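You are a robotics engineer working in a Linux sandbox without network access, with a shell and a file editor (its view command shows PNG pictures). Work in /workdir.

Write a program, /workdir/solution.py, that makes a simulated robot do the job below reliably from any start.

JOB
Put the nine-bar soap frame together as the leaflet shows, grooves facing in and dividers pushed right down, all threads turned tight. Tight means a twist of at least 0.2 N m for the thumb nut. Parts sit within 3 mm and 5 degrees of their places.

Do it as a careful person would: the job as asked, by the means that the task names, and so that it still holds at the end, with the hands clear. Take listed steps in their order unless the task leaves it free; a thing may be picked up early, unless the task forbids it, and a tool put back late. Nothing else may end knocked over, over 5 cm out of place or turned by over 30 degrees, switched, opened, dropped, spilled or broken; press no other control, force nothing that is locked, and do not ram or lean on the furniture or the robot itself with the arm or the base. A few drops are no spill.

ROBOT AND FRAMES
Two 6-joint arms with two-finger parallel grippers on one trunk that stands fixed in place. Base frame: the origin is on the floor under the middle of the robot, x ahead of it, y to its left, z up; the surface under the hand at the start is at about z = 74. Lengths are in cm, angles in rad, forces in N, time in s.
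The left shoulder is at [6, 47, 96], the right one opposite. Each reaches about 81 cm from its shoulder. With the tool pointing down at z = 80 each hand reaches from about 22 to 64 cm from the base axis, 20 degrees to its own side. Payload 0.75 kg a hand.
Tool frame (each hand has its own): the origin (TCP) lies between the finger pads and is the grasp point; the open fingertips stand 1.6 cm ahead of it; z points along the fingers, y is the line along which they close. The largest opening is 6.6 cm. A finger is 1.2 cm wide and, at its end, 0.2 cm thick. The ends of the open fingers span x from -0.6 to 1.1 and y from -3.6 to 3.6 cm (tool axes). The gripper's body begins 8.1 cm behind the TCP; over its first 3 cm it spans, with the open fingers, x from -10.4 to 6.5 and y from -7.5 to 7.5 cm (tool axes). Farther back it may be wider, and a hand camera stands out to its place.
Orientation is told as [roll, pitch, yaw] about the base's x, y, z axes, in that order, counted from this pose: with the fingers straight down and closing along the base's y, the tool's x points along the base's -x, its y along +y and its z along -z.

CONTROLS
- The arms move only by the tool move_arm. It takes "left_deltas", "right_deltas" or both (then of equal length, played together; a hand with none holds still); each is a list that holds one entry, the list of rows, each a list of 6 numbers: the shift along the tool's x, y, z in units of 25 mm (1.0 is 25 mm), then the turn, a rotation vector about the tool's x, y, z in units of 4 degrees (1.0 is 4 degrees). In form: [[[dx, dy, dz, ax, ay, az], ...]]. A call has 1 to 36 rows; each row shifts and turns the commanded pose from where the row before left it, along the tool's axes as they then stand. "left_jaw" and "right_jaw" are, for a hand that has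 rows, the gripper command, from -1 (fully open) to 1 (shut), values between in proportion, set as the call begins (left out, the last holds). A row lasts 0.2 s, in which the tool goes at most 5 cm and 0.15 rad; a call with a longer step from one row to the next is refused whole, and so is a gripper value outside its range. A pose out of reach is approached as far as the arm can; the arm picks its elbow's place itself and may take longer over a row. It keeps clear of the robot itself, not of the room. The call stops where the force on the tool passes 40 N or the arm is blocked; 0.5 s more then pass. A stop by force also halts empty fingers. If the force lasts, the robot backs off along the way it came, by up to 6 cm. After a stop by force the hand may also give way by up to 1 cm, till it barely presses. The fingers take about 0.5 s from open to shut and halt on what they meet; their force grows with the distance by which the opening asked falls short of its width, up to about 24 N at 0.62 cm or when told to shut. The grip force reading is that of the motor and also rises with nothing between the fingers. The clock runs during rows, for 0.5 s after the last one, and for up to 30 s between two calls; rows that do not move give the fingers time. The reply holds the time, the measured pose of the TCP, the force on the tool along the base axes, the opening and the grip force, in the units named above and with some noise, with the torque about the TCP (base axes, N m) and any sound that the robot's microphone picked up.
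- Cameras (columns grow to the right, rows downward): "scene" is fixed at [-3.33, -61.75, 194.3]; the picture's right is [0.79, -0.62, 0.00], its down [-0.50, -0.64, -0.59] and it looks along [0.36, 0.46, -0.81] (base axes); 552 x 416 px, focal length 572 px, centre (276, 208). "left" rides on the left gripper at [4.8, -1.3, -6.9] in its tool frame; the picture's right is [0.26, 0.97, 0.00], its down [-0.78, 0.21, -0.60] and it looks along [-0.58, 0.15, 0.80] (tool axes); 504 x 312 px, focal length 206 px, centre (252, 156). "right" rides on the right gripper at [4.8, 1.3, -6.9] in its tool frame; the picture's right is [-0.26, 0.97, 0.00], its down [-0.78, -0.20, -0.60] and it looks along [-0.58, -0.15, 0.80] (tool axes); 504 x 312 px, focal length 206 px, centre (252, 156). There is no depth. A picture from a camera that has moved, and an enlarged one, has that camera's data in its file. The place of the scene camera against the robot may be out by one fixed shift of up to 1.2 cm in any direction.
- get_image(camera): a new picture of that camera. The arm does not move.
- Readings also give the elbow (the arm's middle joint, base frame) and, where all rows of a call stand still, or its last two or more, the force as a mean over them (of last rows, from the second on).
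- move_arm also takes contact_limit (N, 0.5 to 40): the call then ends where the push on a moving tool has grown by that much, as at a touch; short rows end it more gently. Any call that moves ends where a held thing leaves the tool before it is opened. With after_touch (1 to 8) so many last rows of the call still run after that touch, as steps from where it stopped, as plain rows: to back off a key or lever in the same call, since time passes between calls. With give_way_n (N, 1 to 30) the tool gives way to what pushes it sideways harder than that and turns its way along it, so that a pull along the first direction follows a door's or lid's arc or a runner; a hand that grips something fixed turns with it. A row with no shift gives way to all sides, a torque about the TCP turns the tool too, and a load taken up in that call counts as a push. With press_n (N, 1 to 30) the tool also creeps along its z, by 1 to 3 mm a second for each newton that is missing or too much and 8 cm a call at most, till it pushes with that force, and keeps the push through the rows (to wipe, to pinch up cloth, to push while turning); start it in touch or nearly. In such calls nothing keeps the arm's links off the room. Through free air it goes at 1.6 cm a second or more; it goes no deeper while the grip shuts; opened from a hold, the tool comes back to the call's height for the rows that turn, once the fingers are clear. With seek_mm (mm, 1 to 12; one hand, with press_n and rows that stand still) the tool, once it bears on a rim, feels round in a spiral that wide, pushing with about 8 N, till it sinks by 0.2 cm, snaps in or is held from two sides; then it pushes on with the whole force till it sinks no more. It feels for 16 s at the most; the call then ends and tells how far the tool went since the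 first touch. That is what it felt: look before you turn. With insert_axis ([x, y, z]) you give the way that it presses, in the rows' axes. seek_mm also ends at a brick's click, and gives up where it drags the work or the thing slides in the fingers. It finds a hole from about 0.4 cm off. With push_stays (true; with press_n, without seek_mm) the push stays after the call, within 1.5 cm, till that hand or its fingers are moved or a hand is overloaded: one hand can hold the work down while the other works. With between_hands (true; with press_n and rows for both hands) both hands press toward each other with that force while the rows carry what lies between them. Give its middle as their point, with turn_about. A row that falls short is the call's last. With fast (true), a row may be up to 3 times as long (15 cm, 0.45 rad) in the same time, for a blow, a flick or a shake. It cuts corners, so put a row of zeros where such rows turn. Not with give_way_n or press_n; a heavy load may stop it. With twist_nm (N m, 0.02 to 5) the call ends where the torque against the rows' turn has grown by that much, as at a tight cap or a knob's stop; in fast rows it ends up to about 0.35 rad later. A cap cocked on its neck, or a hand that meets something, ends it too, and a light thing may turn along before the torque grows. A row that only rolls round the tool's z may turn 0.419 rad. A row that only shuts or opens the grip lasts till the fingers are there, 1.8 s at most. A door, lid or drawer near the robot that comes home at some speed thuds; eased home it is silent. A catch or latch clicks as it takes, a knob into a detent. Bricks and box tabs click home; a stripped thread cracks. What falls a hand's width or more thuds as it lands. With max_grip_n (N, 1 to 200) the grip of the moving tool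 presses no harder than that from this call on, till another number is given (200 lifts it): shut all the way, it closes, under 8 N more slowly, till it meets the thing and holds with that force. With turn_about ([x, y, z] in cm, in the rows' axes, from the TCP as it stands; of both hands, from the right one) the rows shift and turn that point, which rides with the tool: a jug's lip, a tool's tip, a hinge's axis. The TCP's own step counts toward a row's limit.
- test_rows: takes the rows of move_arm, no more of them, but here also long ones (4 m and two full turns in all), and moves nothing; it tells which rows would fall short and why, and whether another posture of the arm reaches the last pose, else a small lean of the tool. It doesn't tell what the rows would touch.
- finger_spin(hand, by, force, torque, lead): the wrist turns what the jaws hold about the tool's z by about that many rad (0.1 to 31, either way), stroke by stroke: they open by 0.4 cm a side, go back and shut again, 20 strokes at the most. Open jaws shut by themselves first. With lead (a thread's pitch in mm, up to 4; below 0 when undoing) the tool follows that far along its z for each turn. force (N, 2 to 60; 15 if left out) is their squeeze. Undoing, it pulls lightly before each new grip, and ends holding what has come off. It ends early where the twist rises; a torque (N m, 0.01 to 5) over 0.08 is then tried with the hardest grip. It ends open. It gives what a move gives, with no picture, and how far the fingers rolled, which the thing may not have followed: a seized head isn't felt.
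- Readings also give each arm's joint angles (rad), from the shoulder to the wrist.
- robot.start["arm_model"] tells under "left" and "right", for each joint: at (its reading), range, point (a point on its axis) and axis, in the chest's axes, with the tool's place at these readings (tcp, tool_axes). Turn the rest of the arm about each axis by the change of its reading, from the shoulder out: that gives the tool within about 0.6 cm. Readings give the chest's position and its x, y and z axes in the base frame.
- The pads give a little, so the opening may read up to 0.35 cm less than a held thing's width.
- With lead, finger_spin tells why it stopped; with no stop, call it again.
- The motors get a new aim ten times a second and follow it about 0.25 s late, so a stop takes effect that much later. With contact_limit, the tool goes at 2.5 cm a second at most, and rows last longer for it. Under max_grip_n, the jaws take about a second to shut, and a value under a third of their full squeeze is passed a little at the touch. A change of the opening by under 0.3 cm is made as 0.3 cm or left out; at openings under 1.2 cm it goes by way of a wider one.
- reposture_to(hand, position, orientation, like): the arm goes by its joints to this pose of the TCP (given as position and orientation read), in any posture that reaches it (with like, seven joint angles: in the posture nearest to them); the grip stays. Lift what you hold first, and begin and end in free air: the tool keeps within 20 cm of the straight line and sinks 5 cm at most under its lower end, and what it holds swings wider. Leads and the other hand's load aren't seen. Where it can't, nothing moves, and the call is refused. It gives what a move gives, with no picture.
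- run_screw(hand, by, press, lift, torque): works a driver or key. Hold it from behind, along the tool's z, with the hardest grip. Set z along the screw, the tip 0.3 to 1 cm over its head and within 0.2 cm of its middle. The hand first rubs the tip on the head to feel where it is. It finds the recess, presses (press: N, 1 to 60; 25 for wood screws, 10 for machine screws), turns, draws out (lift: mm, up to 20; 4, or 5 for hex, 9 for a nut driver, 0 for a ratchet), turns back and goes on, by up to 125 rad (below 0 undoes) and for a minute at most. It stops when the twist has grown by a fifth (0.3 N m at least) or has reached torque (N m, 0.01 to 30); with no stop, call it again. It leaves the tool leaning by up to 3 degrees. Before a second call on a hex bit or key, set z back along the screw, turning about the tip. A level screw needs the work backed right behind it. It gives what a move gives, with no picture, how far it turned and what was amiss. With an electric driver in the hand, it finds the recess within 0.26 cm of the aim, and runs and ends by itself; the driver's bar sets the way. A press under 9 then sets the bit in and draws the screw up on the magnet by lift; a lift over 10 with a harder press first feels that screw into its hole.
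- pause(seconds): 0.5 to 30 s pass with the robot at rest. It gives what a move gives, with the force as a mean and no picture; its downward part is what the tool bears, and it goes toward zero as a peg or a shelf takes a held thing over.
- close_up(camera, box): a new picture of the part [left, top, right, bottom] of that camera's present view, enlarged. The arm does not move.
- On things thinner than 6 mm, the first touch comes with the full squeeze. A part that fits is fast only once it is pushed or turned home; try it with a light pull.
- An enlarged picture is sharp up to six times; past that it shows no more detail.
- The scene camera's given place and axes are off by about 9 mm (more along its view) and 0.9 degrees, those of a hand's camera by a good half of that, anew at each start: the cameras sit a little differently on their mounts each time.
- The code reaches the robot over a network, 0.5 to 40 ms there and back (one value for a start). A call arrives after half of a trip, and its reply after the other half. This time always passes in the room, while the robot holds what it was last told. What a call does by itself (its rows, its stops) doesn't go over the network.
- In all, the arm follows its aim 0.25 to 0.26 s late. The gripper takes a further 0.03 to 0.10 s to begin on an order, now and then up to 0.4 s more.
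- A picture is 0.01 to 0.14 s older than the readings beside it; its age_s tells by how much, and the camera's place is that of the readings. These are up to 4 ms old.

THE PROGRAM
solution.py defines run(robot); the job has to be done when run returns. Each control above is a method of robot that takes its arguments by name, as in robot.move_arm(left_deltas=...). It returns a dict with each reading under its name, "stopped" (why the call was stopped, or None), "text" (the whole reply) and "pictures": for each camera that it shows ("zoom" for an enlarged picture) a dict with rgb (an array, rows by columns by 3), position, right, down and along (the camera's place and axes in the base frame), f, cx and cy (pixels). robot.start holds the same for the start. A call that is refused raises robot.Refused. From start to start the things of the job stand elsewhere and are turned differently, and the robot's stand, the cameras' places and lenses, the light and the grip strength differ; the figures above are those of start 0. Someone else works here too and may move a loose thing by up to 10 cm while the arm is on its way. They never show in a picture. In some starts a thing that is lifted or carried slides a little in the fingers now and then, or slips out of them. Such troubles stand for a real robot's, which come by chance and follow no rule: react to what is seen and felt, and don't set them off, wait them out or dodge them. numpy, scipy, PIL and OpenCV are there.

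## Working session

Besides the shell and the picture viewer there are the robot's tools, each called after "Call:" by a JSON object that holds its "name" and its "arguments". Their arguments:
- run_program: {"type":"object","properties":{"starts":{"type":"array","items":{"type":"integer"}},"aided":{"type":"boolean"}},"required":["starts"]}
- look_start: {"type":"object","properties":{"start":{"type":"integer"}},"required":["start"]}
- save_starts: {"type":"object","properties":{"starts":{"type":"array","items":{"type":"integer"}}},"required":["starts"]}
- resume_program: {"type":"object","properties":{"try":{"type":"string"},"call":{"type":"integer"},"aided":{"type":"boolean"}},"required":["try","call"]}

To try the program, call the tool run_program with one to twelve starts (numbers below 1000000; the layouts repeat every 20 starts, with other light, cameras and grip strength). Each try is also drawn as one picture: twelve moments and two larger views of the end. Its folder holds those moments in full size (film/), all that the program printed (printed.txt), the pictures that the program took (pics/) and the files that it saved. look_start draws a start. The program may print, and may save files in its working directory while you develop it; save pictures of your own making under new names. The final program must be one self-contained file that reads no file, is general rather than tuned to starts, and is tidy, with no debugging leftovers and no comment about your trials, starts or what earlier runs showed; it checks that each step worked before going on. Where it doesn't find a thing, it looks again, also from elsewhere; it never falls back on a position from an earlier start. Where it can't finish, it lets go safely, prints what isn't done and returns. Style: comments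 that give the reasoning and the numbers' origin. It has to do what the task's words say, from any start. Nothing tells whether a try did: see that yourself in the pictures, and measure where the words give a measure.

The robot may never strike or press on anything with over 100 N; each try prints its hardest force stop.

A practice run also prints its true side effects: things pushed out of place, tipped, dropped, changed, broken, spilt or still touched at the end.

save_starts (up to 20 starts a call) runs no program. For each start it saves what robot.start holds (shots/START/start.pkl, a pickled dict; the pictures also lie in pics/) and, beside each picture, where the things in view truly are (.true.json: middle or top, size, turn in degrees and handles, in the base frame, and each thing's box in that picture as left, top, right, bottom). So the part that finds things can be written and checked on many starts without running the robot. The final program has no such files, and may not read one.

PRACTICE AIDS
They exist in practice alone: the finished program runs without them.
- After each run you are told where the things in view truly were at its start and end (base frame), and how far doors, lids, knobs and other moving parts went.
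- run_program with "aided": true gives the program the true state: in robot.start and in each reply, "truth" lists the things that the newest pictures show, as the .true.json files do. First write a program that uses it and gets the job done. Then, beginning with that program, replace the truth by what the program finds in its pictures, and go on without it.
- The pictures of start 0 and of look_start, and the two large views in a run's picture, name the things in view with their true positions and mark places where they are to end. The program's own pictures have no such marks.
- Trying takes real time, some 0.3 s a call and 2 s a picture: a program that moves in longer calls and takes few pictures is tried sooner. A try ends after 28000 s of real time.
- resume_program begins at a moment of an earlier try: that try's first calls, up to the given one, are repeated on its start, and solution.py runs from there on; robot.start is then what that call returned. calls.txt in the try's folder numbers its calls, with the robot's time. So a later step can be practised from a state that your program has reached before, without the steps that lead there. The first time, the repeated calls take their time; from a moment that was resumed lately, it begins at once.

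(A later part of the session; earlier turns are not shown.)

View /workdir/view/a.png

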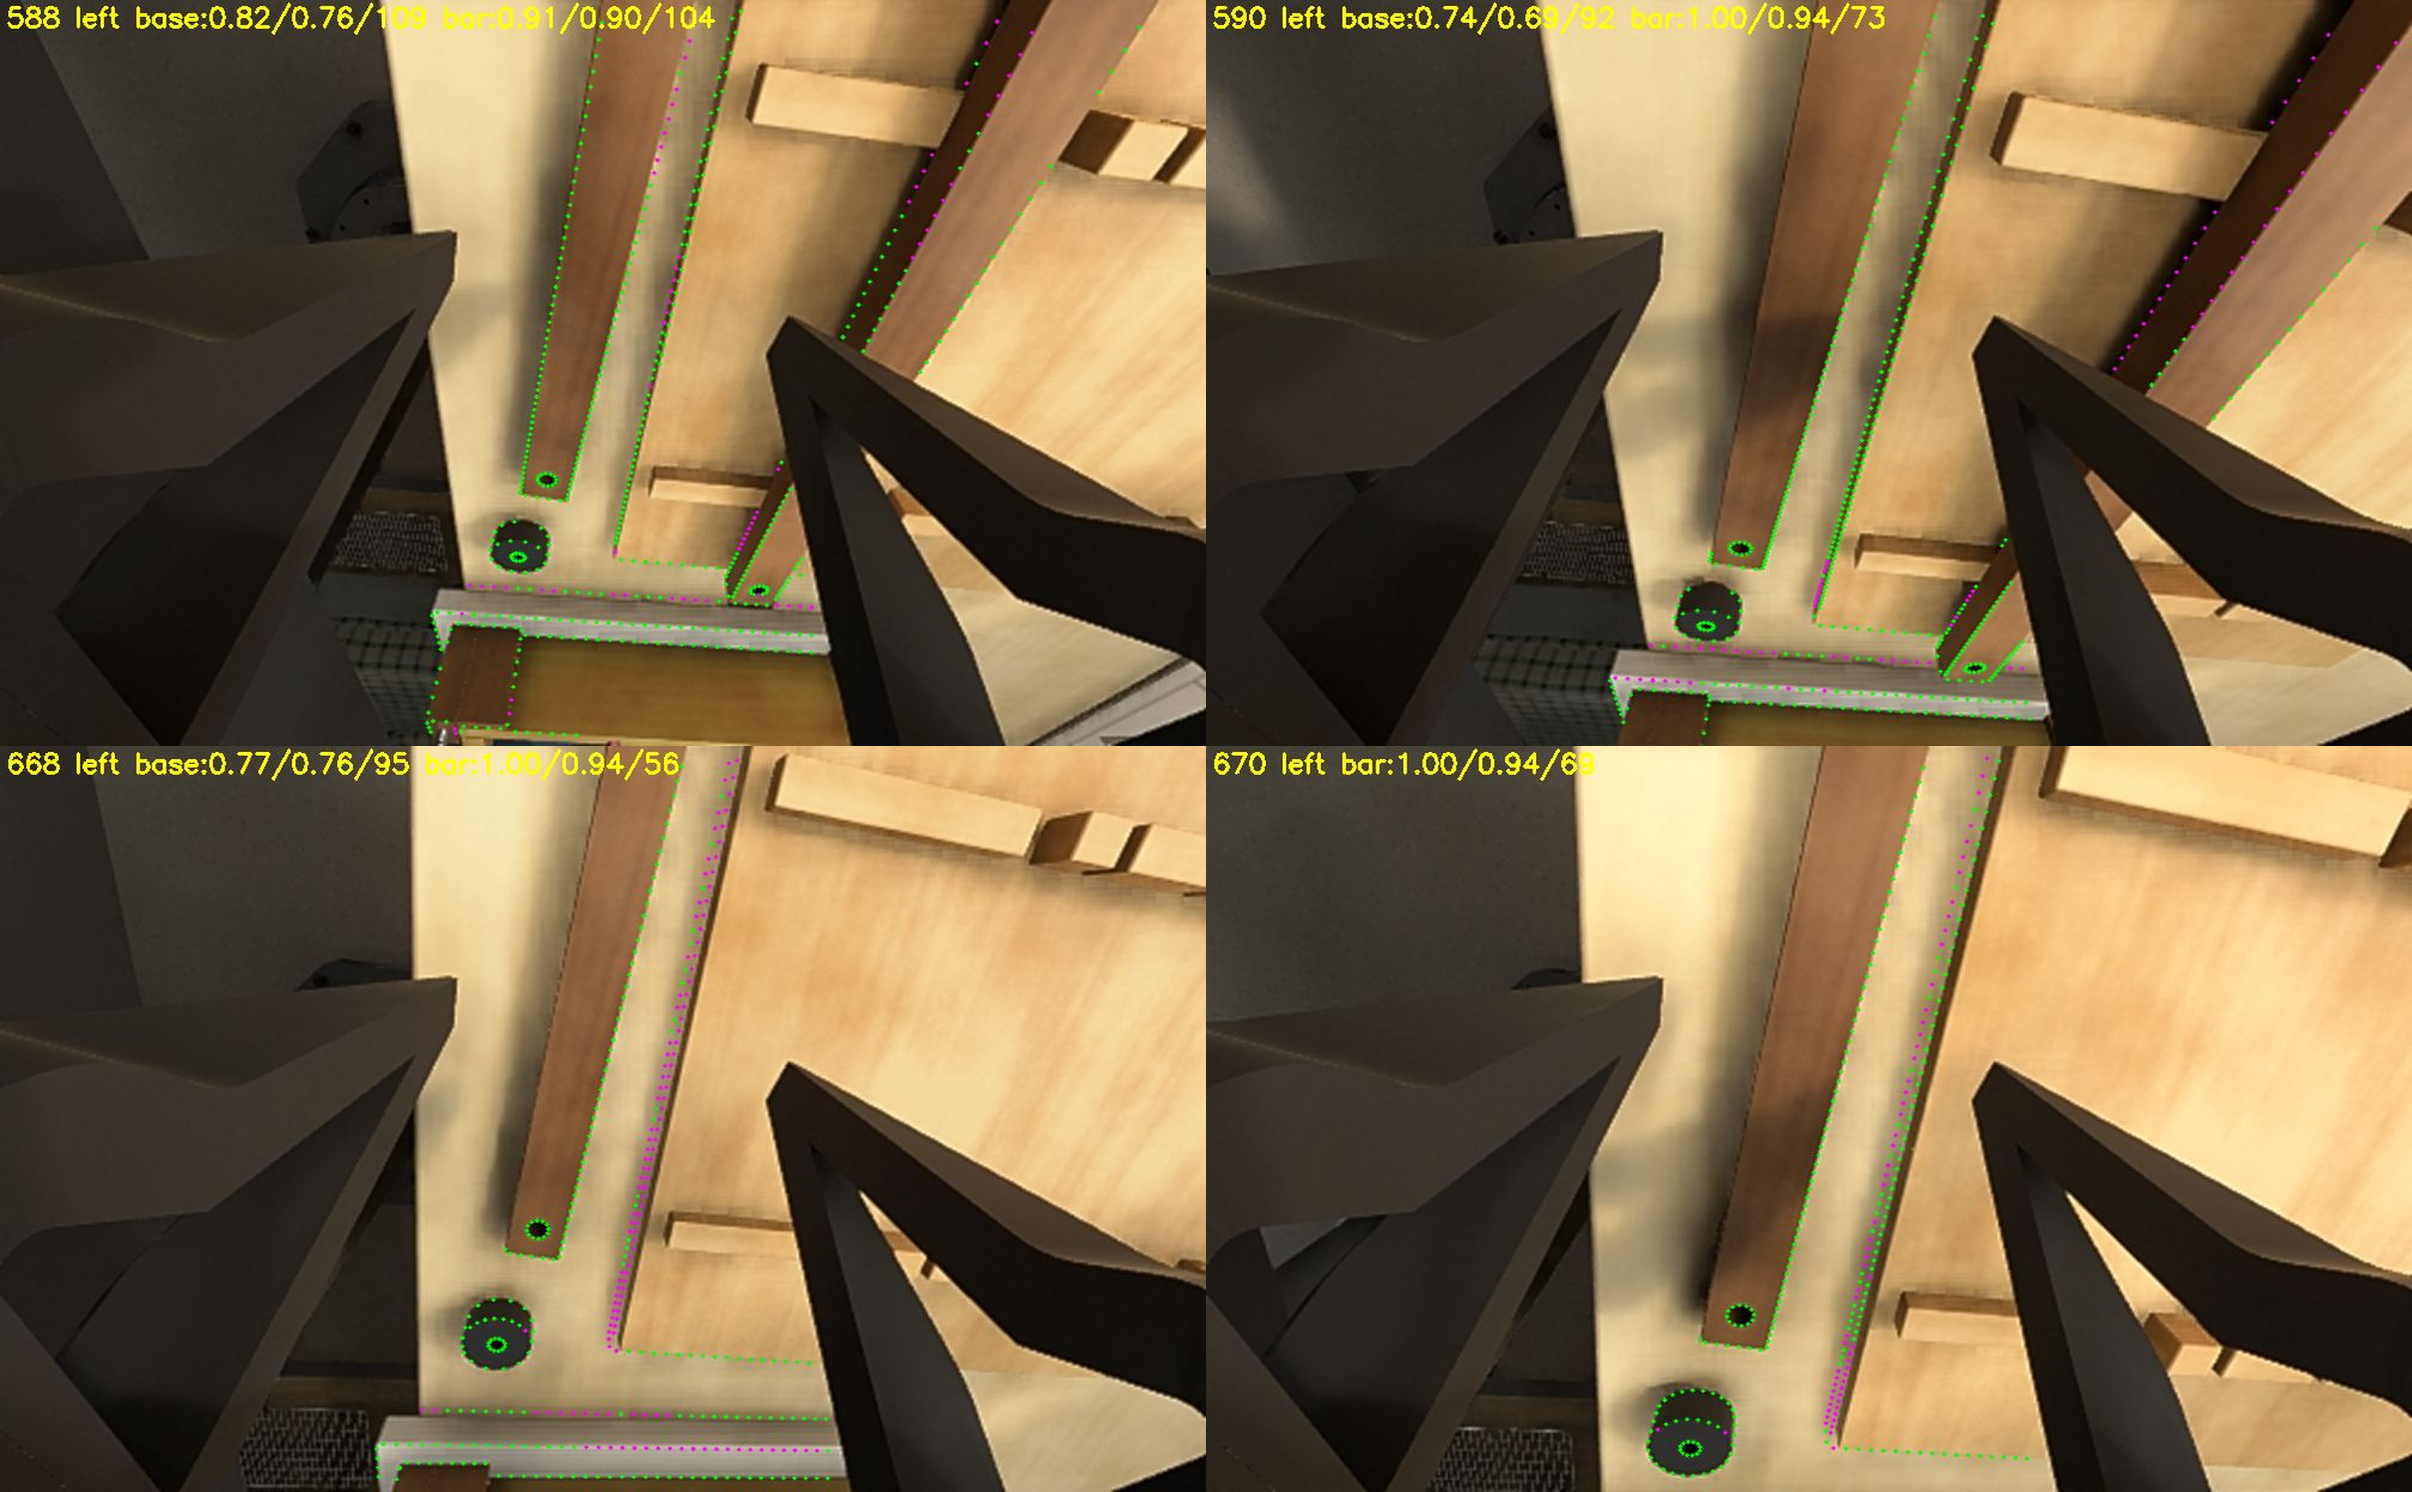

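```bash
cd /workdir && cat off.py; sed -n 1,60p views.py; cat src/i_job.py | sed -n 1,330p
```

```text
# offline: load a checkpoint as `job`
import glob,os,sys
_src=''.join(open(f).read() for f in sorted(glob.glob(os.environ.get('SRC','/workdir/src')+'/[a-y]_*.py')))+open('/workdir/devhook.py').read().replace("open('log.txt','w')","sys.stdout")
exec(compile(_src,'sol','exec'))
def ck(run,call): return load_job(open(glob.glob(f'/workdir/runs/*{run}*/ck{call:04d}.bin')[0],'rb').read(),None)
OFFLINE=True
from PIL import Image
class Done(Exception): pass
class Replay:
    """Plays a run's recorded replies back; at(call) sets where to go on."""
    def __init__(s,run):
        s.dir=sorted(glob.glob(f'/workdir/runs/*{run}*'))[-1];s.log={};f=open(s.dir+'/replies.pkl','rb');s.sums=None;s.stop=1e9
        while True:
            try: e=pickle.load(f)
            except EOFError: break
            s.log[e[0] if e[1]!='start' else 'start']=e
    def full(s,r):
        if s.sums is None and r['pictures']:
            p=s.dir+'/sums.pkl'
            if not os.path.exists(p): pickle.dump({int(np.asarray(Image.open(f).convert('RGB')).sum()):f for f in glob.glob(s.dir+'/pics/*.png')},open(p,'wb'))
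            s.sums=pickle.load(open(p,'rb'))
        return {**r,'pictures':{n:{**p,'rgb':np.asarray(Image.open(s.sums[p['rgb']]).convert('RGB'))} for n,p in r['pictures'].items()}}
    @property
    def start(s): return s.full(s.log['start'][3])
    def __getattr__(s,n):
        def f(**k):
            e=s.log.get(NCALL[0])
            if not e or e[1]!=n or NCALL[0]>s.stop: raise Done(f'{NCALL[0]}: asked {n}, recorded {e and e[1]}')
            return s.full(e[3])
        return f
def again(run,call=0,stop=1e9):
    """The job as at a checkpoint, with a robot that replays the run; overlays go to /tmp/ov."""
    r=Replay(run);r.stop=stop;os.makedirs('/tmp/ov',exist_ok=True);os.chdir('/tmp/ov');os.system('rm -f /tmp/ov/*')
    if not call: NCALL[0]=0;return Job(r)
    return load_job(open(f'{r.dir}/ck{call:04d}.bin','rb').read(),r)
def cks(run): return [int(f[-8:-4]) for f in sorted(glob.glob(f'/workdir/runs/*{run}*/ck*.bin'))]
Replay.Refused=ZeroDivisionError
def upgrade(j):
    if not hasattr(j,'twists'): j.twists={}
    if not hasattr(j,'trunk'):
        for a in j.arms: a.turret=Body('turret',a.shoulder);a.goal=None;a.failures=[]
        j.trunk=[Body('platform')]+[a.turret for a in j.arms];j.backdrop=[Body('floor',flat(j.front,0,74))]
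# views.py: helper: the job at a trouble, with the pictures that its relocation took
from off import *
import off
def at_trouble(run,call):
    """state just after the trouble at that call (cached)"""
    r=Replay(run);p=f'{r.dir}/tr{call:04d}.bin'
    os.makedirs('/tmp/ov',exist_ok=True);os.chdir('/tmp/ov')
    if not os.path.exists(p):
        src=f'/workdir/old/src_{run[:3]}'
        os.system(f'cd /workdir; SRC={src} python3 t12.py {run} {max(c for c in cks(run) if c<call)} {call} > /dev/null')
    j=load_job(open(p,'rb').read(),r)
    for k,v in dict(headings={},gone=[],searches=0).items(): j.__dict__.setdefault(k,v)
    return j,r
def recorded_views(j,r,last):
    cams={v:k for k,v in j.cameras.items()};views=[]
    while NCALL[0]<last:
        e=r.log[NCALL[0]+1]
        if e[1] in('get_image','close_up'):
            p=list(j.call(e[1],**e[2])['pictures'].values())[0];cam=cams[e[2]['camera']]
            for arm in j.arms:
                if arm.camera is cam: arm.take_picture(p)
            views.append(View(p,cam,j.stance()));views[-1].n=NCALL[0]
        else: j.call(e[1])
    return views
def truth(j,kind): return [(t['centre'],t['yaw'],t['tilt']) for t in truth_list(j.last) if KIND.get(t['name'])==kind]
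def case(run,call,last):
    j,r=at_trouble(run,call);lost=j.lost or next(a.held for a in j.arms if a.held)
    for a in j.arms:
        if a.held is lost: lost.hand_to(None);a.held=None
    j.seated[lost.kind]=[None if p is lost else p for p in j.seated[lost.kind]]
    j.drop(lost);j.distrust(.08);views=recorded_views(j,r,last);j.take_in(views,j.things)
    return j,views,lost


# ---------------------------------------------------------------------------------------------
# The job
# ---------------------------------------------------------------------------------------------

ORDER = ('side', 'end', 'long divider', 'cross divider', 'bar', 'nut')
OVERHANGS = (1.0, 2.0, 3.0)     # how far the base may stand over the table's edge and still lie level
NEAREST_WALL = 24.5     # the open fingers need this room between a wall and the robot's own platform
# Survey of each side: aimed at (x, y) on the table from this azimuth, dip and distance.
SURVEY = ((42, 42, 0.0, 70, 36), (46, 25, -0.5, 62, 36), (42, 0, -0.9, 55, 38), (40, 30, -2.2, 70, 34))
MOST_TRIES = 18      # clearing the base's way takes up to 8 steps; a step that fails counts twice
RELAY_COST = 4.0    # setting a part down and taking it anew counts as much as a lean of 30 degrees
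EASY_REACH = 57.0   # level distance from a shoulder at which the hand can still point straight down
MOST_TURN = 26 * DEG    # the base is left facing about the way it did
PITCH = 0.1         # the studs' thread, from how far a nut sinks in a turn
MOST_TURNING = 55.0     # a nut that is dropped on runs down in about 40 rad
TIGHT = 0.2         # N m, as asked for
WRIST_FRICTION = 0.04   # N m, what the last joint reads while it spins a free nut


class Job(Hands):
    def __init__(self, robot):
        super().__init__(robot)
        self.seated = {kind: [None] * len(SEATS[kind]) for kind in ORDER}
        self.tight, self.twists, self.first_yaw = [], {}, None
        self.surveys, self.searches = 0, 0

    def loose(self, *kinds):
        return [part for part in self.all_of(*kinds) if part not in self.seated[part.kind]]

    def view_from(self, arm, target, azimuth, dip, distance):
        T = self.vantage(arm, target, distance, [sight(azimuth + off, dip * DEG) for off in (0, 0.3, -0.3, 0.6, -0.6)])
        if T is None:
            return []
        self.travel(arm, T, {arm: WIDEST})
        return [self.picture(arm.camera)]

    def survey(self):
        """Looks the table over for whatever is missing, each time from other sides."""
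        turned, self.surveys = 0.7 * self.surveys, self.surveys + 1
        views = [self.picture(arm.camera) for arm in self.arms]
        for k, (x, y, azimuth, dip, distance) in enumerate(SURVEY):
            for arm in self.arms:
                views += self.view_from(arm, np.array([x, arm.side * y, TABLE_Z]), arm.side * (azimuth - turned), dip, distance)
            if k in (0, len(SURVEY) - 1):
                views.insert(0, self.picture(self.scene_camera))
        self.take_stock(views)
        self.note('found', self.missing())
        if self.missing(*FIXTURES):
            raise Trouble(f'the {self.missing(*FIXTURES)[0]} is nowhere to be seen')
        if self.front is None:
            self.find_front(views)
            self.first_yaw, self.backdrop = yaw_of(self.base.T), [Body('floor', flat(self.front, 0, TABLE_Z))]
            # The leaflet stands behind the racks. Nothing has to be done there, so the arms simply keep out.
            racks = self.all_of('long rack', 'short rack')
            self.keep_off[0].put(flat(self.front, 0, TABLE_Z))
            self.keep_off += [Body('leaflet', flat(self.front + 41.0, np.mean([rack.at[1] for rack in racks]), TABLE_Z))]

    def review(self, views, near):
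        """Checks the things round a spot against new pictures, and finds those anew that are no longer as they were."""
        def misfits(bodies, least):
            hits, count = self.tally(views, bodies)
            return count.sum() > least and hits.sum() < 0.5 * count.sum()

        self.take_in(views, self.things)
        for fixture in self.all_of(*FIXTURES):
            if norm(fixture.at - near) < 30 and misfits(self.with_load(fixture), 150):
                self.refind(views, fixture)
        for part in self.loose(*ORDER):
            if not self.holder(part) and gap([part], [Body('nut', pose(near))], enough=15.0) < 15 and misfits([part], 40):
                self.note('gone', part)
                self.drop(part)
        self.take_stock(views)

    def relocate(self, lost):
        """Looks for a thing that isn't where it was, from close by and from several sides."""
        near, views = lost.middle * (1, 1, 0) + (TABLE_Z + 1) * Z, []
        if lost.kind in ORDER:
            self.seated[lost.kind] = [None if part is lost else part for part in self.seated[lost.kind]]
            self.drop(lost)
        arms = sorted(self.arms, key=lambda arm: (arm.held is not None, norm(arm.mount.at - near)))
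        self.park(arms[1])
        self.searches += 1
        for arm, offs, distance in ((arms[0], (0.0, 1.2, -1.2), 29), (arms[1], (0.0,), 38), (arms[0], (2.4, -2.4), 33)):
            straight = np.arctan2(*(near - arm.mount.at)[1::-1]) + 0.4 * np.sin(2 * self.searches)
            for off in offs if not arm.held else ():
                views += self.view_from(arm, near, straight + off, 65 if arm is arms[0] else 45, distance)
            self.park(arm)
            views += filter(None, [self.picture(self.scene_camera, near + 22 * np.array([X, Y, -X, -Y]))])
            self.review(views, near)
            self.note('relocated', lost, self.missing())
            if not self.missing(lost.kind):
                return

    def way_of_base(self, T):
        """Stand-ins for the base along its straight way to a pose."""
        start = self.base.T
        turning = wrap(yaw_of(T) - yaw_of(start))
        return [Body('base', flat(*(start[:3, 3] + share * (T[:3, 3] - start[:3, 3])), yaw_of(start) + share * turning))
                for share in np.linspace(0, 1, int(norm(T[:3, 3] - start[:3, 3]) / 1.5) + 2)[1:]]

    def remoteness(self, T):
        """How awkward it would be to reach all seats with the base at a pose, on the scale of a grip's cost.

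        Beyond EASY_REACH the hand has to lean, and can only do so along the part that it holds.
        A divider can't be set down on the way, so it falls to the arm on its rack's side.
        """
        total = 0.0
        for kind, seats in SEATS.items():
            racks = [rack for rack in self.all_of(*SLOTS) if kind == SLOTS[rack.kind][0][0]]
            arms = [min(self.arms, key=lambda arm: norm(arm.mount.at - rack.at)) for rack in racks] or self.arms
            for seat in seats:
                along, across = np.abs([apply(inverse(T @ seat), arm.mount.at)[:2] for arm in arms]).T
                if kind == 'nut':
                    along, across = np.hypot(along, across), 0 * across
                short = along - np.sqrt(np.maximum(EASY_REACH ** 2 - across ** 2, 0)) + 3 * np.maximum(across - EASY_REACH, 0)
                total += (max(short.min(), 0) / (4.0 if kind == 'nut' else 5.7)) ** 2
        return total

    def place_for_base(self):
        """The best place at the table's front to which the base can slide, and the loose parts in its way."""
        base, square = self.base, yaw_of(self.base.T) - wrap(yaw_of(self.base.T), np.pi / 2)
        fixed = self.all_of(*SLOTS)
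        room = min(gap([base], fixed) - 0.2, 0.9)
        places = []
        for y, off, overhang in itertools.product(base.at[1] + np.arange(-10, 11), np.arange(-25, 26, 5) * DEG, OVERHANGS):
            T = flat(0, y, TABLE_Z, square + off)
            T = shifted(T, (self.front - overhang - apply(T, base.shape.corners)[:, 0].min()) * X)
            T = shifted(T, max(NEAREST_WALL - min((T @ seat)[0, 3] for seat in SEATS['side'] + SEATS['end']), 0) * X)
            if abs(wrap(square + off - self.first_yaw)) < MOST_TURN:
                places.append((self.remoteness(T) + 4 * abs(off) + 0.1 * abs(y) + 1.0 * (overhang - OVERHANGS[0]), T))
        best = self.remoteness(base.T) - 2.0, None, []
        for cost, T in sorted(places, key=cost_of):
            if cost < best[0] and gap([Body('base', T)], fixed) > room and gap(self.way_of_base(T), fixed) > room:
                in_way = [part for part in self.loose(*ORDER) if gap(self.way_of_base(T), [part], enough=1.5) < 1.2]
                cost += sum(0.5 if part.kind == 'nut' else 1.5 for part in in_way)
                best = min(best, (cost, T, in_way), key=cost_of)
        return best[1:]

    def free_spots(self, part, keep_clear):
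        """Level places where a part can wait: in its rack, or on the strip of table before the racks."""
        spots, racks = [], self.all_of('long rack', 'short rack')
        for rack in racks:
            spots += [rack.T @ flat(0, y, RACK_BOARD) @ HALF_TURN for kind, y in SLOTS[rack.kind] if kind == part.kind]
            if part.kind == 'bar' and rack.kind == 'long rack':
                spots += [rack.T @ flat(0, y, BAR_RAIL) for y in (-10.2, -6.2)]
            if part.kind == 'nut':
                spots += [rack.T @ flat(x, -9.0, RACK_BOARD) for x in np.arange(-7.0, 8.0, 3.5)]
            if part.kind in ('bar', 'nut'):
                spots += [flat(self.front + 3.5, rack.at[1] + y, TABLE_Z, np.pi / 2) for y in np.arange(-12.0, 13.0, 3.0)
                          if part.kind == 'nut' or abs(y) < 4]
        others = [body for body in self.things if body is not part and body not in racks] + keep_clear
        return [T for T in spots if gap([Body(part.kind, T)], others) > (2.0 if part.kind == 'nut' else 1.5) and (
            part.kind in PLATES or gap([Body(part.kind, shifted(T, 0.15 * Z))], racks) > (0.1 if T[2, 3] > TABLE_Z else 1.0))]

    def stow(self, part, keep_clear):
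        """Takes a loose part out of the way."""
        spots = sorted(self.free_spots(part, keep_clear), key=lambda T: norm(T[:3, 3] - part.at))
        # The nuts' place is by the right rack; one that waits on the left gives the left arm something within reach.
        plan = self.cheapest([(part, part.T)], [T for T in spots if T[1, 3] > self.base.at[1]][:4], self.arms)
        if plan.cost > 4.0:
            plan = self.cheapest([(part, part.T)], spots[:6], self.arms)
        if plan is NO_PLAN:
            return self.turn_upright([part], spots)
        self.pick(plan)
        self.put_down(plan.arm, plan.goal, None)

    def lay_down(self, arm):
        """The last resort: lowers the held part onto the nearest free piece of table, however it hangs, and lets go."""
        part, spots = arm.held, []
        lowest = pose(-np.r_[part.middle[:2], apply(part.T, part.shape.points)[:, 2].min()])
        for x, y, yaw in itertools.product(np.arange(4, 36, 3), np.arange(-54, 55, 3), np.arange(-90, 91, 45) * DEG):
            T = flat(self.front + x, y, TABLE_Z, yaw) @ lowest
            if apply(T, part.corners)[:, 0].min() > self.front + 2:
                spots.append((norm(apply(T, part.middle) - part.middle) + 5 * strain(arm, T @ arm.hand.T), T @ arm.hand.T))
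        for cost, T in sorted(spots, key=cost_of):
            if cost < np.inf and arm.gap_at(arm.joints_for(T), self.obstacles, WIDEST, table=False) > 1.0:
                self.travel(arm, arm.within_reach(shifted(T, 4.0 * Z)))
                self.line(arm, T, 0.7)
                return self.let_go(arm, None)
        raise Trouble(f'there is no free place to put the {part.kind}')

    def turn_upright(self, parts, goals):
        """Passes a part that no single grip can bring to a goal from one hand to the other."""
        if all((-self.holder(part).grip.toward[2] if self.holder(part) else part.T[2, 2]) < -0.5 for part in parts):
            # A part that stands on its head is passed twice; the first time only brings it onto its side.
            goals = [flat(33, 0, TABLE_Z + 15, yaw) @ rolled(parts[0].kind, roll)
                     for yaw, roll in itertools.product(np.arange(4) * 90 * DEG, span(90 * DEG))]
        plan = min((self.meeting(part, goals)[0] for part in parts), key=cost_of)
        if plan is NO_PLAN and self.holder(parts[0]):
            self.lay_down(self.holder(parts[0]))
            raise Lost(parts[0])
        if plan is NO_PLAN:
            raise Trouble(f'no hand can bring a {parts[0].kind} from where it lies to where it has to go', *parts)
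        self.pick(plan)
        self.hand_over(plan, goals)

    def grips_to_pull(self, goal):
        """A grip on a corner post for each hand, good both where the base is and at the goal; None if there is none."""
        base, options = self.base, []
        for arm in self.arms:
            there = self.grips_at(arm, base, goal)
            own = [(grip.cost + cost + there[grip] + 0.1 * ((base.T @ grip.T)[:3, 3] @ (1, -arm.side, 0)), grip)
                   for grip, cost in self.grips_at(arm, base, base.T).items() if grip in there]
            options.append([(cost, grip) for cost, grip in sorted(own, key=cost_of)[:24]
                            if all(self.room(arm, base, T, grip) > 0.1 for T in (base.T, goal))])
        for pair in sorted(itertools.product(*options), key=lambda pair: pair[0][0] + pair[1][0]):
            if gap(*(grip.bodies(0.0, WIDEST) for _, grip in pair)) > 1.5:
                return {arm: grip for arm, (_, grip) in zip(self.arms, pair)}
        return None

    def pull_base(self, last_goal):
        """Both hands take a corner post each and slide the base to the goal, or as far toward it as one grip allows."""
        base, (left, right) = self.base, self.arms
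        for goal in [stage.T for stage in reversed(self.way_of_base(last_goal))]:
            grips = self.grips_to_pull(goal)
            if grips:
                break
        else:
            raise Trouble('the hands cannot both reach the posts of the base')
        for arm, grip in grips.items():
            T, arm.goal = base.T @ grip.backed(6.0), base.T @ grip.T
            if arm is left:
                self.travel(arm, T, {arm: WIDEST})
            else:
                path = self.clear_way(arm, T) or self.park(arm) and self.clear_way(arm, T)
                if not path:
                    raise Trouble('the right arm has no clear way to the base')
                self.follow({arm: path}, {arm: WIDEST})
            if not self.judge([self.picture(arm.camera)], base) and not self.measure(base):
                raise Lost(base)
        for arm, grip in grips.items():
            self.line(arm, base.T @ grip.backed(3.0), widths={arm: grip.opening + 0.4})
            self.settle(arm, base.T @ grip.backed(3.0), 0.2)
        self.follow({arm: arm.path_to(base.T @ grip.T, 1.0) for arm, grip in grips.items()})
        for arm, grip in grips.items():
            self.settle(arm, base.T @ grip.T)
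            self.shut_on(arm, base, grip)
        holds = {arm: inverse(base.T) @ arm.hand.T for arm in self.arms}
        ends = np.array([hold[:3, 3] for hold in holds.values()])
        # The arms give some 2 cm under the pull, so their aims go on beyond the goal by what is still missing.
        aimed, missing = np.r_[base.at[:2], yaw_of(base.T)], np.ones(3)
        for _ in range(5):
            missing = np.r_[(goal[:3, 3] - base.at)[:2], wrap(yaw_of(goal) - yaw_of(base.T))]
            self.note('pull', missing, [arm.width for arm in self.arms])
            if norm(missing * (1, 1, 15)) < 0.6:
                break
            way = [flat(x, y, TABLE_Z, yaw) for x, y, yaw in aimed + np.outer(eased(int(norm(missing * (1, 1, 15))) + 4), missing)]
            stopped = self.play({arm: [arm.joints_for(T @ holds[arm]) for T in way] for arm in self.arms}, rest=2)
            aimed = aimed + missing
            a, b = left.hand.at - right.hand.at, ends[0] - ends[1]
            T = flat(0, 0, TABLE_Z, np.arctan2(a[1], a[0]) - np.arctan2(b[1], b[0]))
            base.put(shifted(T, ((left.hand.at + right.hand.at) / 2 - apply(T, ends.mean(0))) * (1, 1, 0)))
            if stopped or norm(aimed[:2] - base.at[:2]) > 7.0:
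                break
        self.play({arm: list(np.linspace(arm.aim, arm.q, 4)) for arm in self.arms})
        self.play({arm: [] for arm in self.arms}, {arm: grip.opening + 0.4 for arm, grip in grips.items()}, rest=3)
        self.follow({arm: arm.path_to(shifted(arm.hand.T, 6.0 * Z), 1.0) for arm in self.arms})
        self.play({arm: [] for arm in self.arms}, {arm: WIDEST for arm in self.arms}, rest=2)
        self.belief.reset(base, doubt((0.5, 0.5, 0.01), (0.02, 0.02, 2.0)))
        if not self.measure(base):
            raise Lost(base)
        self.note('base at', base.at, yaw_of(base.T) / DEG)

    def off_seat(self, part, seat):
        """How far each end of a part's foot is from its place, in the seat's axes."""
        ends = np.array([X, -X]) * (part.shape.size[0] / 2 if part.kind != 'nut' else 0)
        return apply(inverse(self.base.T @ seat) @ part.T, ends) - ends

    def over(self, arm, seat, height):
        """The hand's pose at which the held part hangs so high over a seat."""
        return self.carried_to(arm, self.base.T @ pose(height * Z) @ seat)

    def line_up(self, arm, seat):
        """Looks and corrects till the held part hangs level, 7 mm over its guides, and a new look changes nothing."""
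        part, height = arm.held, ENTRY[arm.held.kind] + 0.7
        self.belief.loosen(self.base, NUDGED * (1, 1, 0, 0, 0, 0.5))
        for _ in range(4):
            before = self.off_seat(part, seat)
            self.measure_held(arm)
            miss = self.off_seat(part, seat)
            self.note('over', part.kind, miss.ravel())
            if arm.margin(arm.joints_for(self.over(arm, seat, 0))) < 0 or self.room(arm, part, self.base.T @ seat, arm.grip) < -0.2:
                raise Trouble(f'the {part.kind} has turned in the fingers so that it cannot be put in')
            if np.abs(miss - before)[:, :2].max() < 0.15 and np.abs(miss - height * Z).max() < 0.5:
                break
            self.line(arm, self.over(arm, seat, height), 1.0)

    def enter(self, arm, seat):
        """Lowers the held part past the chamfers of its guides. Gives whether both its ends are seen to be in."""
        part, entry = arm.held, ENTRY[arm.held.kind]
        inside = entry - (0.45 if part.kind == 'nut' else 0.9)
        # The joints stick and slip by a millimetre, so the part only starts down while the readings have it in line.
        heights = [np.inf] * 3
        for _ in range(16):
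            miss = self.off_seat(part, seat)
            self.note('servo', miss.ravel())
            height, in_line = miss[:, 2].min(), np.abs(miss[:, :2]).max() < 0.09
            sinking = in_line or height < entry + 0.15
            heights = heights + [height] if sinking else [np.inf] * 3
            # Each step that is blocked adds to the push, so three of them are enough.
            if miss[:, 2].max() < inside or sinking and height > heights[-4] - 0.08:
                break
            self.follow({arm: [arm.joints_for(self.over(arm, seat, height - 0.5 if sinking else entry + 0.4))]})
        self.measure_held(arm, 2.5)
        miss = self.off_seat(part, seat)
        self.note('entered', miss.ravel())
        return miss[:, 2].max() < inside + 0.2 and np.ptp(miss[:, 2]) < 0.35 and np.abs(miss[:, :2]).max() < 0.3

    def push_home(self, arm, seat):
        """Lowers the held part along its guides and pushes it down. Gives whether it got there.

        If one end catches, the part turns between the fingertips and wedges, some 2 cm short and 0.5 cm to one side.
        """
        part = arm.held
        if part.kind == 'nut':
            self.line(arm, self.over(arm, seat, 0.5), 0.5)
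            return True
        # A wall is kept against its guides, since its foot clears the edge of the raised floor by only 0.5 mm.
        # If it comes to stand on that edge, 4 mm high, it is lifted and pressed against them harder.
        for outward in (0.06, 0.3) if part.kind in WALLS else (0.0,):
            aim = seat @ pose(-outward * Y)
            if outward > 0.1:
                self.line(arm, self.over(arm, aim, 0.9), 0.5)
            self.line(arm, self.over(arm, aim, -0.4), 0.7)
            if self.off_seat(part, seat)[:, 2].min() < 1.0:
                # The arm is a spring of 3 to 20 N per cm, by its posture: aiming 1.3 cm deeper is a firm, safe push.
                # It ends slack, or a finger would spring against the part as it opens, and drag it up.
                push = [self.over(arm, aim, -depth) for depth in (0.8, 1.3, 1.3, 1.3)]
```

```bash
cd /workdir && cat src/i_job.py | sed -n 330,630p
```

```text
                push = [self.over(arm, aim, -depth) for depth in (0.8, 1.3, 1.3, 1.3)]
                self.play({arm: [arm.joints_for(T) for T in push + [self.over(arm, seat, -0.6), self.over(arm, seat, 0)]]})
            self.note('down', self.off_seat(part, seat).ravel())
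            if np.abs(self.off_seat(part, seat)).max() > 0.3:
                self.measure(part, 2.5)
                self.note('down seen', self.off_seat(part, seat).ravel())
            heights = self.off_seat(part, seat)[:, 2]
            if heights.min() < 0.3 or heights.max() > 0.7:
                break
        return np.abs(heights).max() < 0.35

    def insert(self, arm, seat):
        """Brings the held part into its seat. Where it catches, it is drawn out and lined up anew."""
        part, entry = arm.held, ENTRY[arm.held.kind]
        # A wall has guides on its outer side only, and its foot can catch on them; so it enters a little farther in.
        way_in = seat @ pose(0.12 * Y * (part.kind in WALLS))
        arm.goal = self.over(arm, seat, 0)
        self.travel(arm, arm.within_reach(self.over(arm, seat, entry + 3.0)))
        guides = apply(self.base.T @ pose(entry * Z) @ seat, part.shape.corners)
        self.stand_by(self.other(arm), guides, [self.over(arm, seat, height) for height in (entry + 0.7, entry + 3.0, 0)])
        for _ in range(4):
            self.line_up(arm, way_in)
            if self.enter(arm, way_in) and self.push_home(arm, seat):
                return
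            self.line(arm, shifted(arm.hand.T, (entry + 1.5 - self.off_seat(part, seat)[:, 2].min()) * Z), 1.0)
        raise Trouble(f'the {part.kind} does not go down between its guides')

    def book(self, part):
        """Notes a part as fitted if it sits in a free seat. A nut stands 0.6 cm high till it is turned down."""
        for k, seat in enumerate(SEATS[part.kind]):
            own = min((seat, seat @ HALF_TURN), key=lambda T: np.abs(self.off_seat(part, T)).max())
            miss = self.off_seat(part, own)
            if (self.seated[part.kind][k] is None and part.T[2, 2] > 0.98 and np.abs(miss[:, :2]).max() < 0.3
                    and np.abs(miss[:, 2]).max() < (1.0 if part.kind == 'nut' else 0.3)):
                self.note('seated', part.kind, miss.ravel(), truth_near(self, part))
                self.seated[part.kind][k] = part
                part.hand_to(self.base)
                if part.kind != 'nut':
                    # Its guides hold it to within a millimetre, which makes it a landmark for the next parts.
                    part.local = seat
                    self.belief.reset(part, doubt((0.06, 0.04, 0.02), (0.7, 0.1, 0.2)))
                return True
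        return False

    def check_seat(self, arm, part, seat):
        """Sees whether a part that was let go sits in its seat.

        From straight above, its height may seem 4 mm off. So if it looks wrong, a look from the side has the last word.
        """
        for from_side in (False, True):
            if from_side:
                across = part.T[:3, 1] * np.sign(part.T[:3, 1] @ (part.at - arm.mount.at))
                azimuth = np.arctan2(across[1], across[0])
                self.view_from(arm, part.middle, azimuth, 50, 24) or self.view_from(arm, part.middle, azimuth + np.pi, 60, 24)
                self.distrust(0.04)
            part.local = seat @ pose(0.6 * Z * (part.kind == 'nut'))
            self.belief.reset(part, doubt((0.1, 0.1, 0.25), (1.5, 1.0, 0.4)))
            seen = self.measure(part, 0.0)
            self.note('check', from_side, self.off_seat(part, seat).ravel())
            if seen and self.book(part):
                return
        raise Trouble(f'the {part.kind} does not sit in its place') if seen else Lost(part)

    def fit_next(self, kind):
        """Brings one more part of a kind to a free seat, or at least a step nearer to it."""
        base = self.base
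        # A part that lies in or on the frame would be in the way of the others, so it comes first.
        parts = self.loose(kind)
        parts = list(filter(self.holder, parts)) or [part for part in parts if self.over_base(part.middle)] or parts
        starts = [(part, part.T) for part in parts]
        free = [k for k, part in enumerate(self.seated[kind]) if part is None]
        goals, relays = [base.T @ SEATS[kind][k] for k in free], [base.T @ T for T in RELAYS.get(kind, ())]
        relays = [T for T in relays if gap([Body(kind, shifted(T, 0.3 * Z))], self.loose(kind)) > 0.5]
        plan = direct = self.cheapest(starts, goals, self.arms)
        for arm, T in itertools.product(self.arms, relays):
            first = self.cheapest(starts, [T], [arm]) if plan.cost > RELAY_COST + 1.0 else NO_PLAN
            if first.cost + RELAY_COST < plan.cost:
                onward = min((self.cheapest([(Body(kind), first.goal)], goals, [next_arm]) for next_arm in self.arms), key=cost_of)
                plan = min(plan, first._replace(cost=first.cost + RELAY_COST + onward.cost), key=cost_of)
        if plan.cost == np.inf:
            held_upright = self.holder(parts[0]) and self.holder(parts[0]).grip.toward[2] < -0.5
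            return self.stow(parts[0], []) if held_upright else self.turn_upright(parts, goals + relays)
        arm, part, seat = plan.arm, plan.part, inverse(base.T) @ plan.goal
        self.note('plan', kind, arm.name, round(plan.cost, 1), plan is direct, show(plan.grip.T))
        self.pick(plan)
        if plan is not direct:
            return self.put_down(arm, base.T @ seat, base)
        self.insert(arm, seat)
        self.let_go(arm, base)
        self.check_seat(arm, part, seat)

    def strokes_for(self, arm, nut):
        """For each lean of the hand, the longest clockwise stroke with a nut on its stud: (cost, arm, grip, angles).

        Upright, the wrist gives nearly a full turn. At a far stud the hand has to lean, which leaves a part of one.
        """
        strokes = []
        for lean in np.outer((0, 8, 16, 23, 30, 36, 42), (DEG, -DEG)).ravel()[1:]:
            grip, runs, last = Grip(0.65 * Z, -Z, Y, lean, 2.6, 0), [[]], np.zeros(6)
            for angle in -np.arange(72) * 10 * DEG:
                U = flat(*nut.at, angle) @ grip.T
                q, fits = arm.joints_for(U), strain(arm, U) < 1.5
                runs += [[]] * bool(not fits or np.abs(q - last).max() > 0.6)
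                runs[-1], last = runs[-1] + [angle] * bool(fits), q
            angles = max(runs, key=len)
            if len(angles) > 3:
                strokes.append((-(len(angles) - 1) * (1 - 1.3 * lean ** 2), arm, grip, angles))
        return strokes

    def is_tight(self, nut):
        """Whether the wrist has felt a nut tight: once by a wide margin, or three times by a smaller one.

        A reading is good to about 0.03 N m. Between 0.25 and 0.6 N m, by the nut's angle, the fingers slip round it.
        """
        twists = np.sort(self.twists.get(nut, []) + [0.0] * 3)
        return twists[-1] > TIGHT + 0.15 or twists[-3] > TIGHT + 0.05

    def tighten(self, nut, seat):
        """Runs a nut down its stud, stroke by stroke, till the wrist feels it tight."""
        base = self.base
        for _, arm, grip, angles in sorted((own for arm in self.arms for own in self.strokes_for(arm, nut)), key=cost_of):
            if all(self.room(arm, nut, flat(*nut.at, angle), grip) > 0.1 for angle in angles[::3]):
                break
        else:
            raise Trouble('no hand can turn the nut on this stud')
        first, last, upright = angles[0], angles[-1], -grip.T[2, 2]
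        height, turned, angle = np.clip(self.off_seat(nut, seat)[0, 2], 0, 0.65), 0.0, first
        self.note('tighten', arm.name, show(grip.T), round(first - last, 2), height)

        def at(angle, lift=0.0):
            sunk = min(turned * PITCH / (2 * np.pi), height)
            return flat(*apply(base.T, seat[:3, 3] + (height - sunk + lift) * Z), angle) @ grip.T

        def arc(start, end, pace, lift=0.0):
            return [arm.joints_for(at(angle, lift)) for angle in np.linspace(start, end, int(abs(end - start) / pace) + 2)[1:]]

        arm.goal = at(first)
        self.travel(arm, arm.within_reach(at(first, 4.0)), {arm: WIDEST})
        self.stand_by(self.other(arm), nut.corners, [at(angle) for angle in np.linspace(first, last, 9)])
        if not self.measure(nut) and nut not in self.twists:
            raise Lost(nut)
        self.line(arm, at(first), 1.0, {arm: grip.opening})
        while not self.is_tight(nut) and turned < MOST_TURNING:
            self.settle(arm, at(angle))
            self.shut_on(arm, nut, grip)
            twists, walked = self.twists.setdefault(nut, []), 0.0
            # Fingers that slip round a snug nut walk off it sideways, and have to take hold anew in time.
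            while not self.is_tight(nut) and angle > last + 0.05 and walked < 0.35:
                # Once the nut bears, the twist grows by up to 0.5 N m per rad; so it is read after every short piece.
                bears = max(twists[-6:], default=0.0) > 0.1
                piece = min(0.2 if bears else max((height - 0.18) * 2 * np.pi / PITCH - turned, 0.7), angle - last)
                aims = arm.aims_along(arc(angle, angle - piece, 0.3 if first - last > 5.0 else 0.15, -0.1))[:-1]
                if self.play({arm: aims}, rest=0, fast=True) or arm.width < 2.0:
                    raise Trouble('the fingers came off the nut')
                angle, turned = angle - piece, turned + piece
                twists.append((-arm.torque @ arm.hand.T[:3, 2] - WRIST_FRICTION * (upright > 0.98)) / upright)
                walked = abs(step_between(at(angle), arm.hand.T)[0]) * (bears or twists[-1] > 0.1)
                if bears or twists[-1] > 0.1: self.note('twist', round(turned, 1), round(twists[-1], 2), arm.width, show(inverse(at(angle)) @ arm.hand.T))
            self.play({arm: [arm.q]}, {arm: grip.opening}, rest=2)
            if not self.is_tight(nut):
                if angle < last + 0.6:
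                    self.follow({arm: arc(angle, first, 0.3)}, fast=True)
                    angle = first
                self.belief.loosen(base, NUDGED * (0.5, 0.5, 0, 0, 0, 0.5) * (3 if walked else 1))
                self.belief.loosen(nut, doubt((0.01, 0.01, 0.1), (0.1, 0.1, 15.0)))
                self.fit(list(filter(None, [self.picture(self.other(arm).camera, base.corners)])))
        self.back_off(arm, grip.opening)
        nut.local = seat @ pose(max(height - turned * PITCH / (2 * np.pi), 0) * Z)
        self.belief.reset(nut, doubt((0.03, 0.03, 0.25), (0.5, 0.5, 15.0)))
        self.belief.loosen(base, NUDGED * (2, 2, 0, 0, 0, 2))
        self.measure(nut, 0.0)
        self.note('tight', round(turned, 1), np.sort(self.twists[nut])[-3:], self.off_seat(nut, seat)[0], truth_near(self, nut))
        if not self.is_tight(nut) or self.off_seat(nut, seat)[0, 2] > 0.3:
            del self.twists[nut][:]
            raise Trouble(f'after {turned:.0f} rad the nut is not tight on its bar')
        self.tight.append(nut)

    def next_step(self):
        """Does the first thing that is still to be done; False when nothing is."""
        for arm in self.arms:
            arm.goal = None
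        if self.front is None or self.surveys < 2 and self.missing() and not any(self.seated['side']):
            self.survey()
            return True
        if not any(self.seated['side']) and not any(part.parent is self.base or self.holder(part) for part in self.all_of('side')):
            goal, in_way = self.place_for_base()
            self.note('base goal', goal is not None and show(goal), in_way)
            in_way = [arm.held for arm in self.arms if arm.held] or in_way
            if in_way:
                self.stow(in_way[0], self.way_of_base(self.base.T if goal is None else goal))
                return True
            if goal is not None:
                self.pull_base(goal)
                return True
        for kind in ORDER:
            if None in self.seated[kind]:
                if self.loose(kind):
                    self.fit_next(kind)
                else:
                    self.survey()
                    if not self.loose(kind):
                        raise Trouble(f'a {kind} is nowhere to be seen')
                return True
        for nut, seat in zip(self.seated['nut'], SEATS['nut']):
            if nut not in self.tight:
                self.tighten(nut, seat)
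                return True
        return False

    def draw_clear(self):
        """Lifts the hands out of whatever they were at. Gives the parts that have slipped out of them."""
        self.call('pause', seconds=1.0)
        slipped = []
        for arm in self.arms:
            if self.has_slipped(arm):
                arm.held.hand_to(None)
                slipped, arm.held = slipped + [arm.held], None
        low = [arm for arm in self.arms if arm.hand.at[2] < TABLE_Z + 13]
        for arm in low:
            arm.aim = arm.q
            if not arm.held:
                self.jaws(arm, min(arm.width + 1.2, WIDEST))
        for arm in low:
            if arm.held:
                self.line(arm, arm.within_reach(shifted(arm.hand.T, 6.0 * Z)), 1.0)
            else:
                self.back_off(arm, arm.width)
        return slipped

    def recover(self, trouble):
        """After a step went wrong: draws the hands clear and looks for whatever went missing."""
        for arm in self.arms:
            arm.failures += [] if arm.goal is None else [arm.goal]
            arm.goal = None
        lost = self.draw_clear() + trouble.parts
        # The fault may also lie in what has been learnt about the arms and the cameras.
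        self.distrust(0.3 if any(part.kind == 'base' for part in lost) else 0.08)
        for part in dict.fromkeys(lost):
            if not self.holder(part) and part in self.things:
                self.relocate(part)
        for part in self.loose(*ORDER):
            if not self.holder(part):
                self.book(part)

    def progress(self):
        return len(self.tight) + sum(part is not None for parts in self.seated.values() for part in parts)

    def work(self):
        """Works through the steps. Gives the last trouble if MOST_TRIES steps in a row have added nothing to the frame."""
        pending, last, tries, reached = None, None, 0, 0
        while tries < MOST_TRIES:
            try:
                if pending:
                    handled, pending = pending, None
                    self.recover(handled)
                if not self.next_step():
                    return None
                self.checkpoint()
            except Trouble as trouble:
                self.note('TROUBLE', trouble)
                pending, last, tries = trouble, trouble, tries + 1
            tries, reached = (tries + 1 if self.progress() <= reached else 0), max(reached, self.progress())
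        return last or Trouble('the parts could not be brought nearer to their places')

    def withdraw(self):
        """Puts down whatever is still in a hand, and draws both arms back."""
        for attempt in range(4):
            with contextlib.suppress(Trouble):
                self.draw_clear()
                for arm in self.arms:
                    if arm.held and attempt == 0:
                        self.stow(arm.held, [])
                    if arm.held:
                        self.lay_down(arm)
                for arm in self.arms:
                    self.park(arm)
                return

    def undone(self):
        return [f'{parts.count(None)} {kind}(s) not in place' for kind, parts in self.seated.items() if None in parts] + [
            f'{STOCK["nut"] - len(self.tight)} nut(s) not tight'] * (len(self.tight) < STOCK['nut'])


def do_job(job):
    try:
        trouble = job.work()
    except Exception as error:      # whatever went wrong, the hands still have to let go and draw back
        trouble = error
    job.withdraw()
    if trouble:
        print(f'Not done: {", ".join(job.undone())}. Last trouble: {trouble}.')
    else:
        print('The frame is together and all nuts are tight.')


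def run(robot):
    do_job(Job(robot))
```

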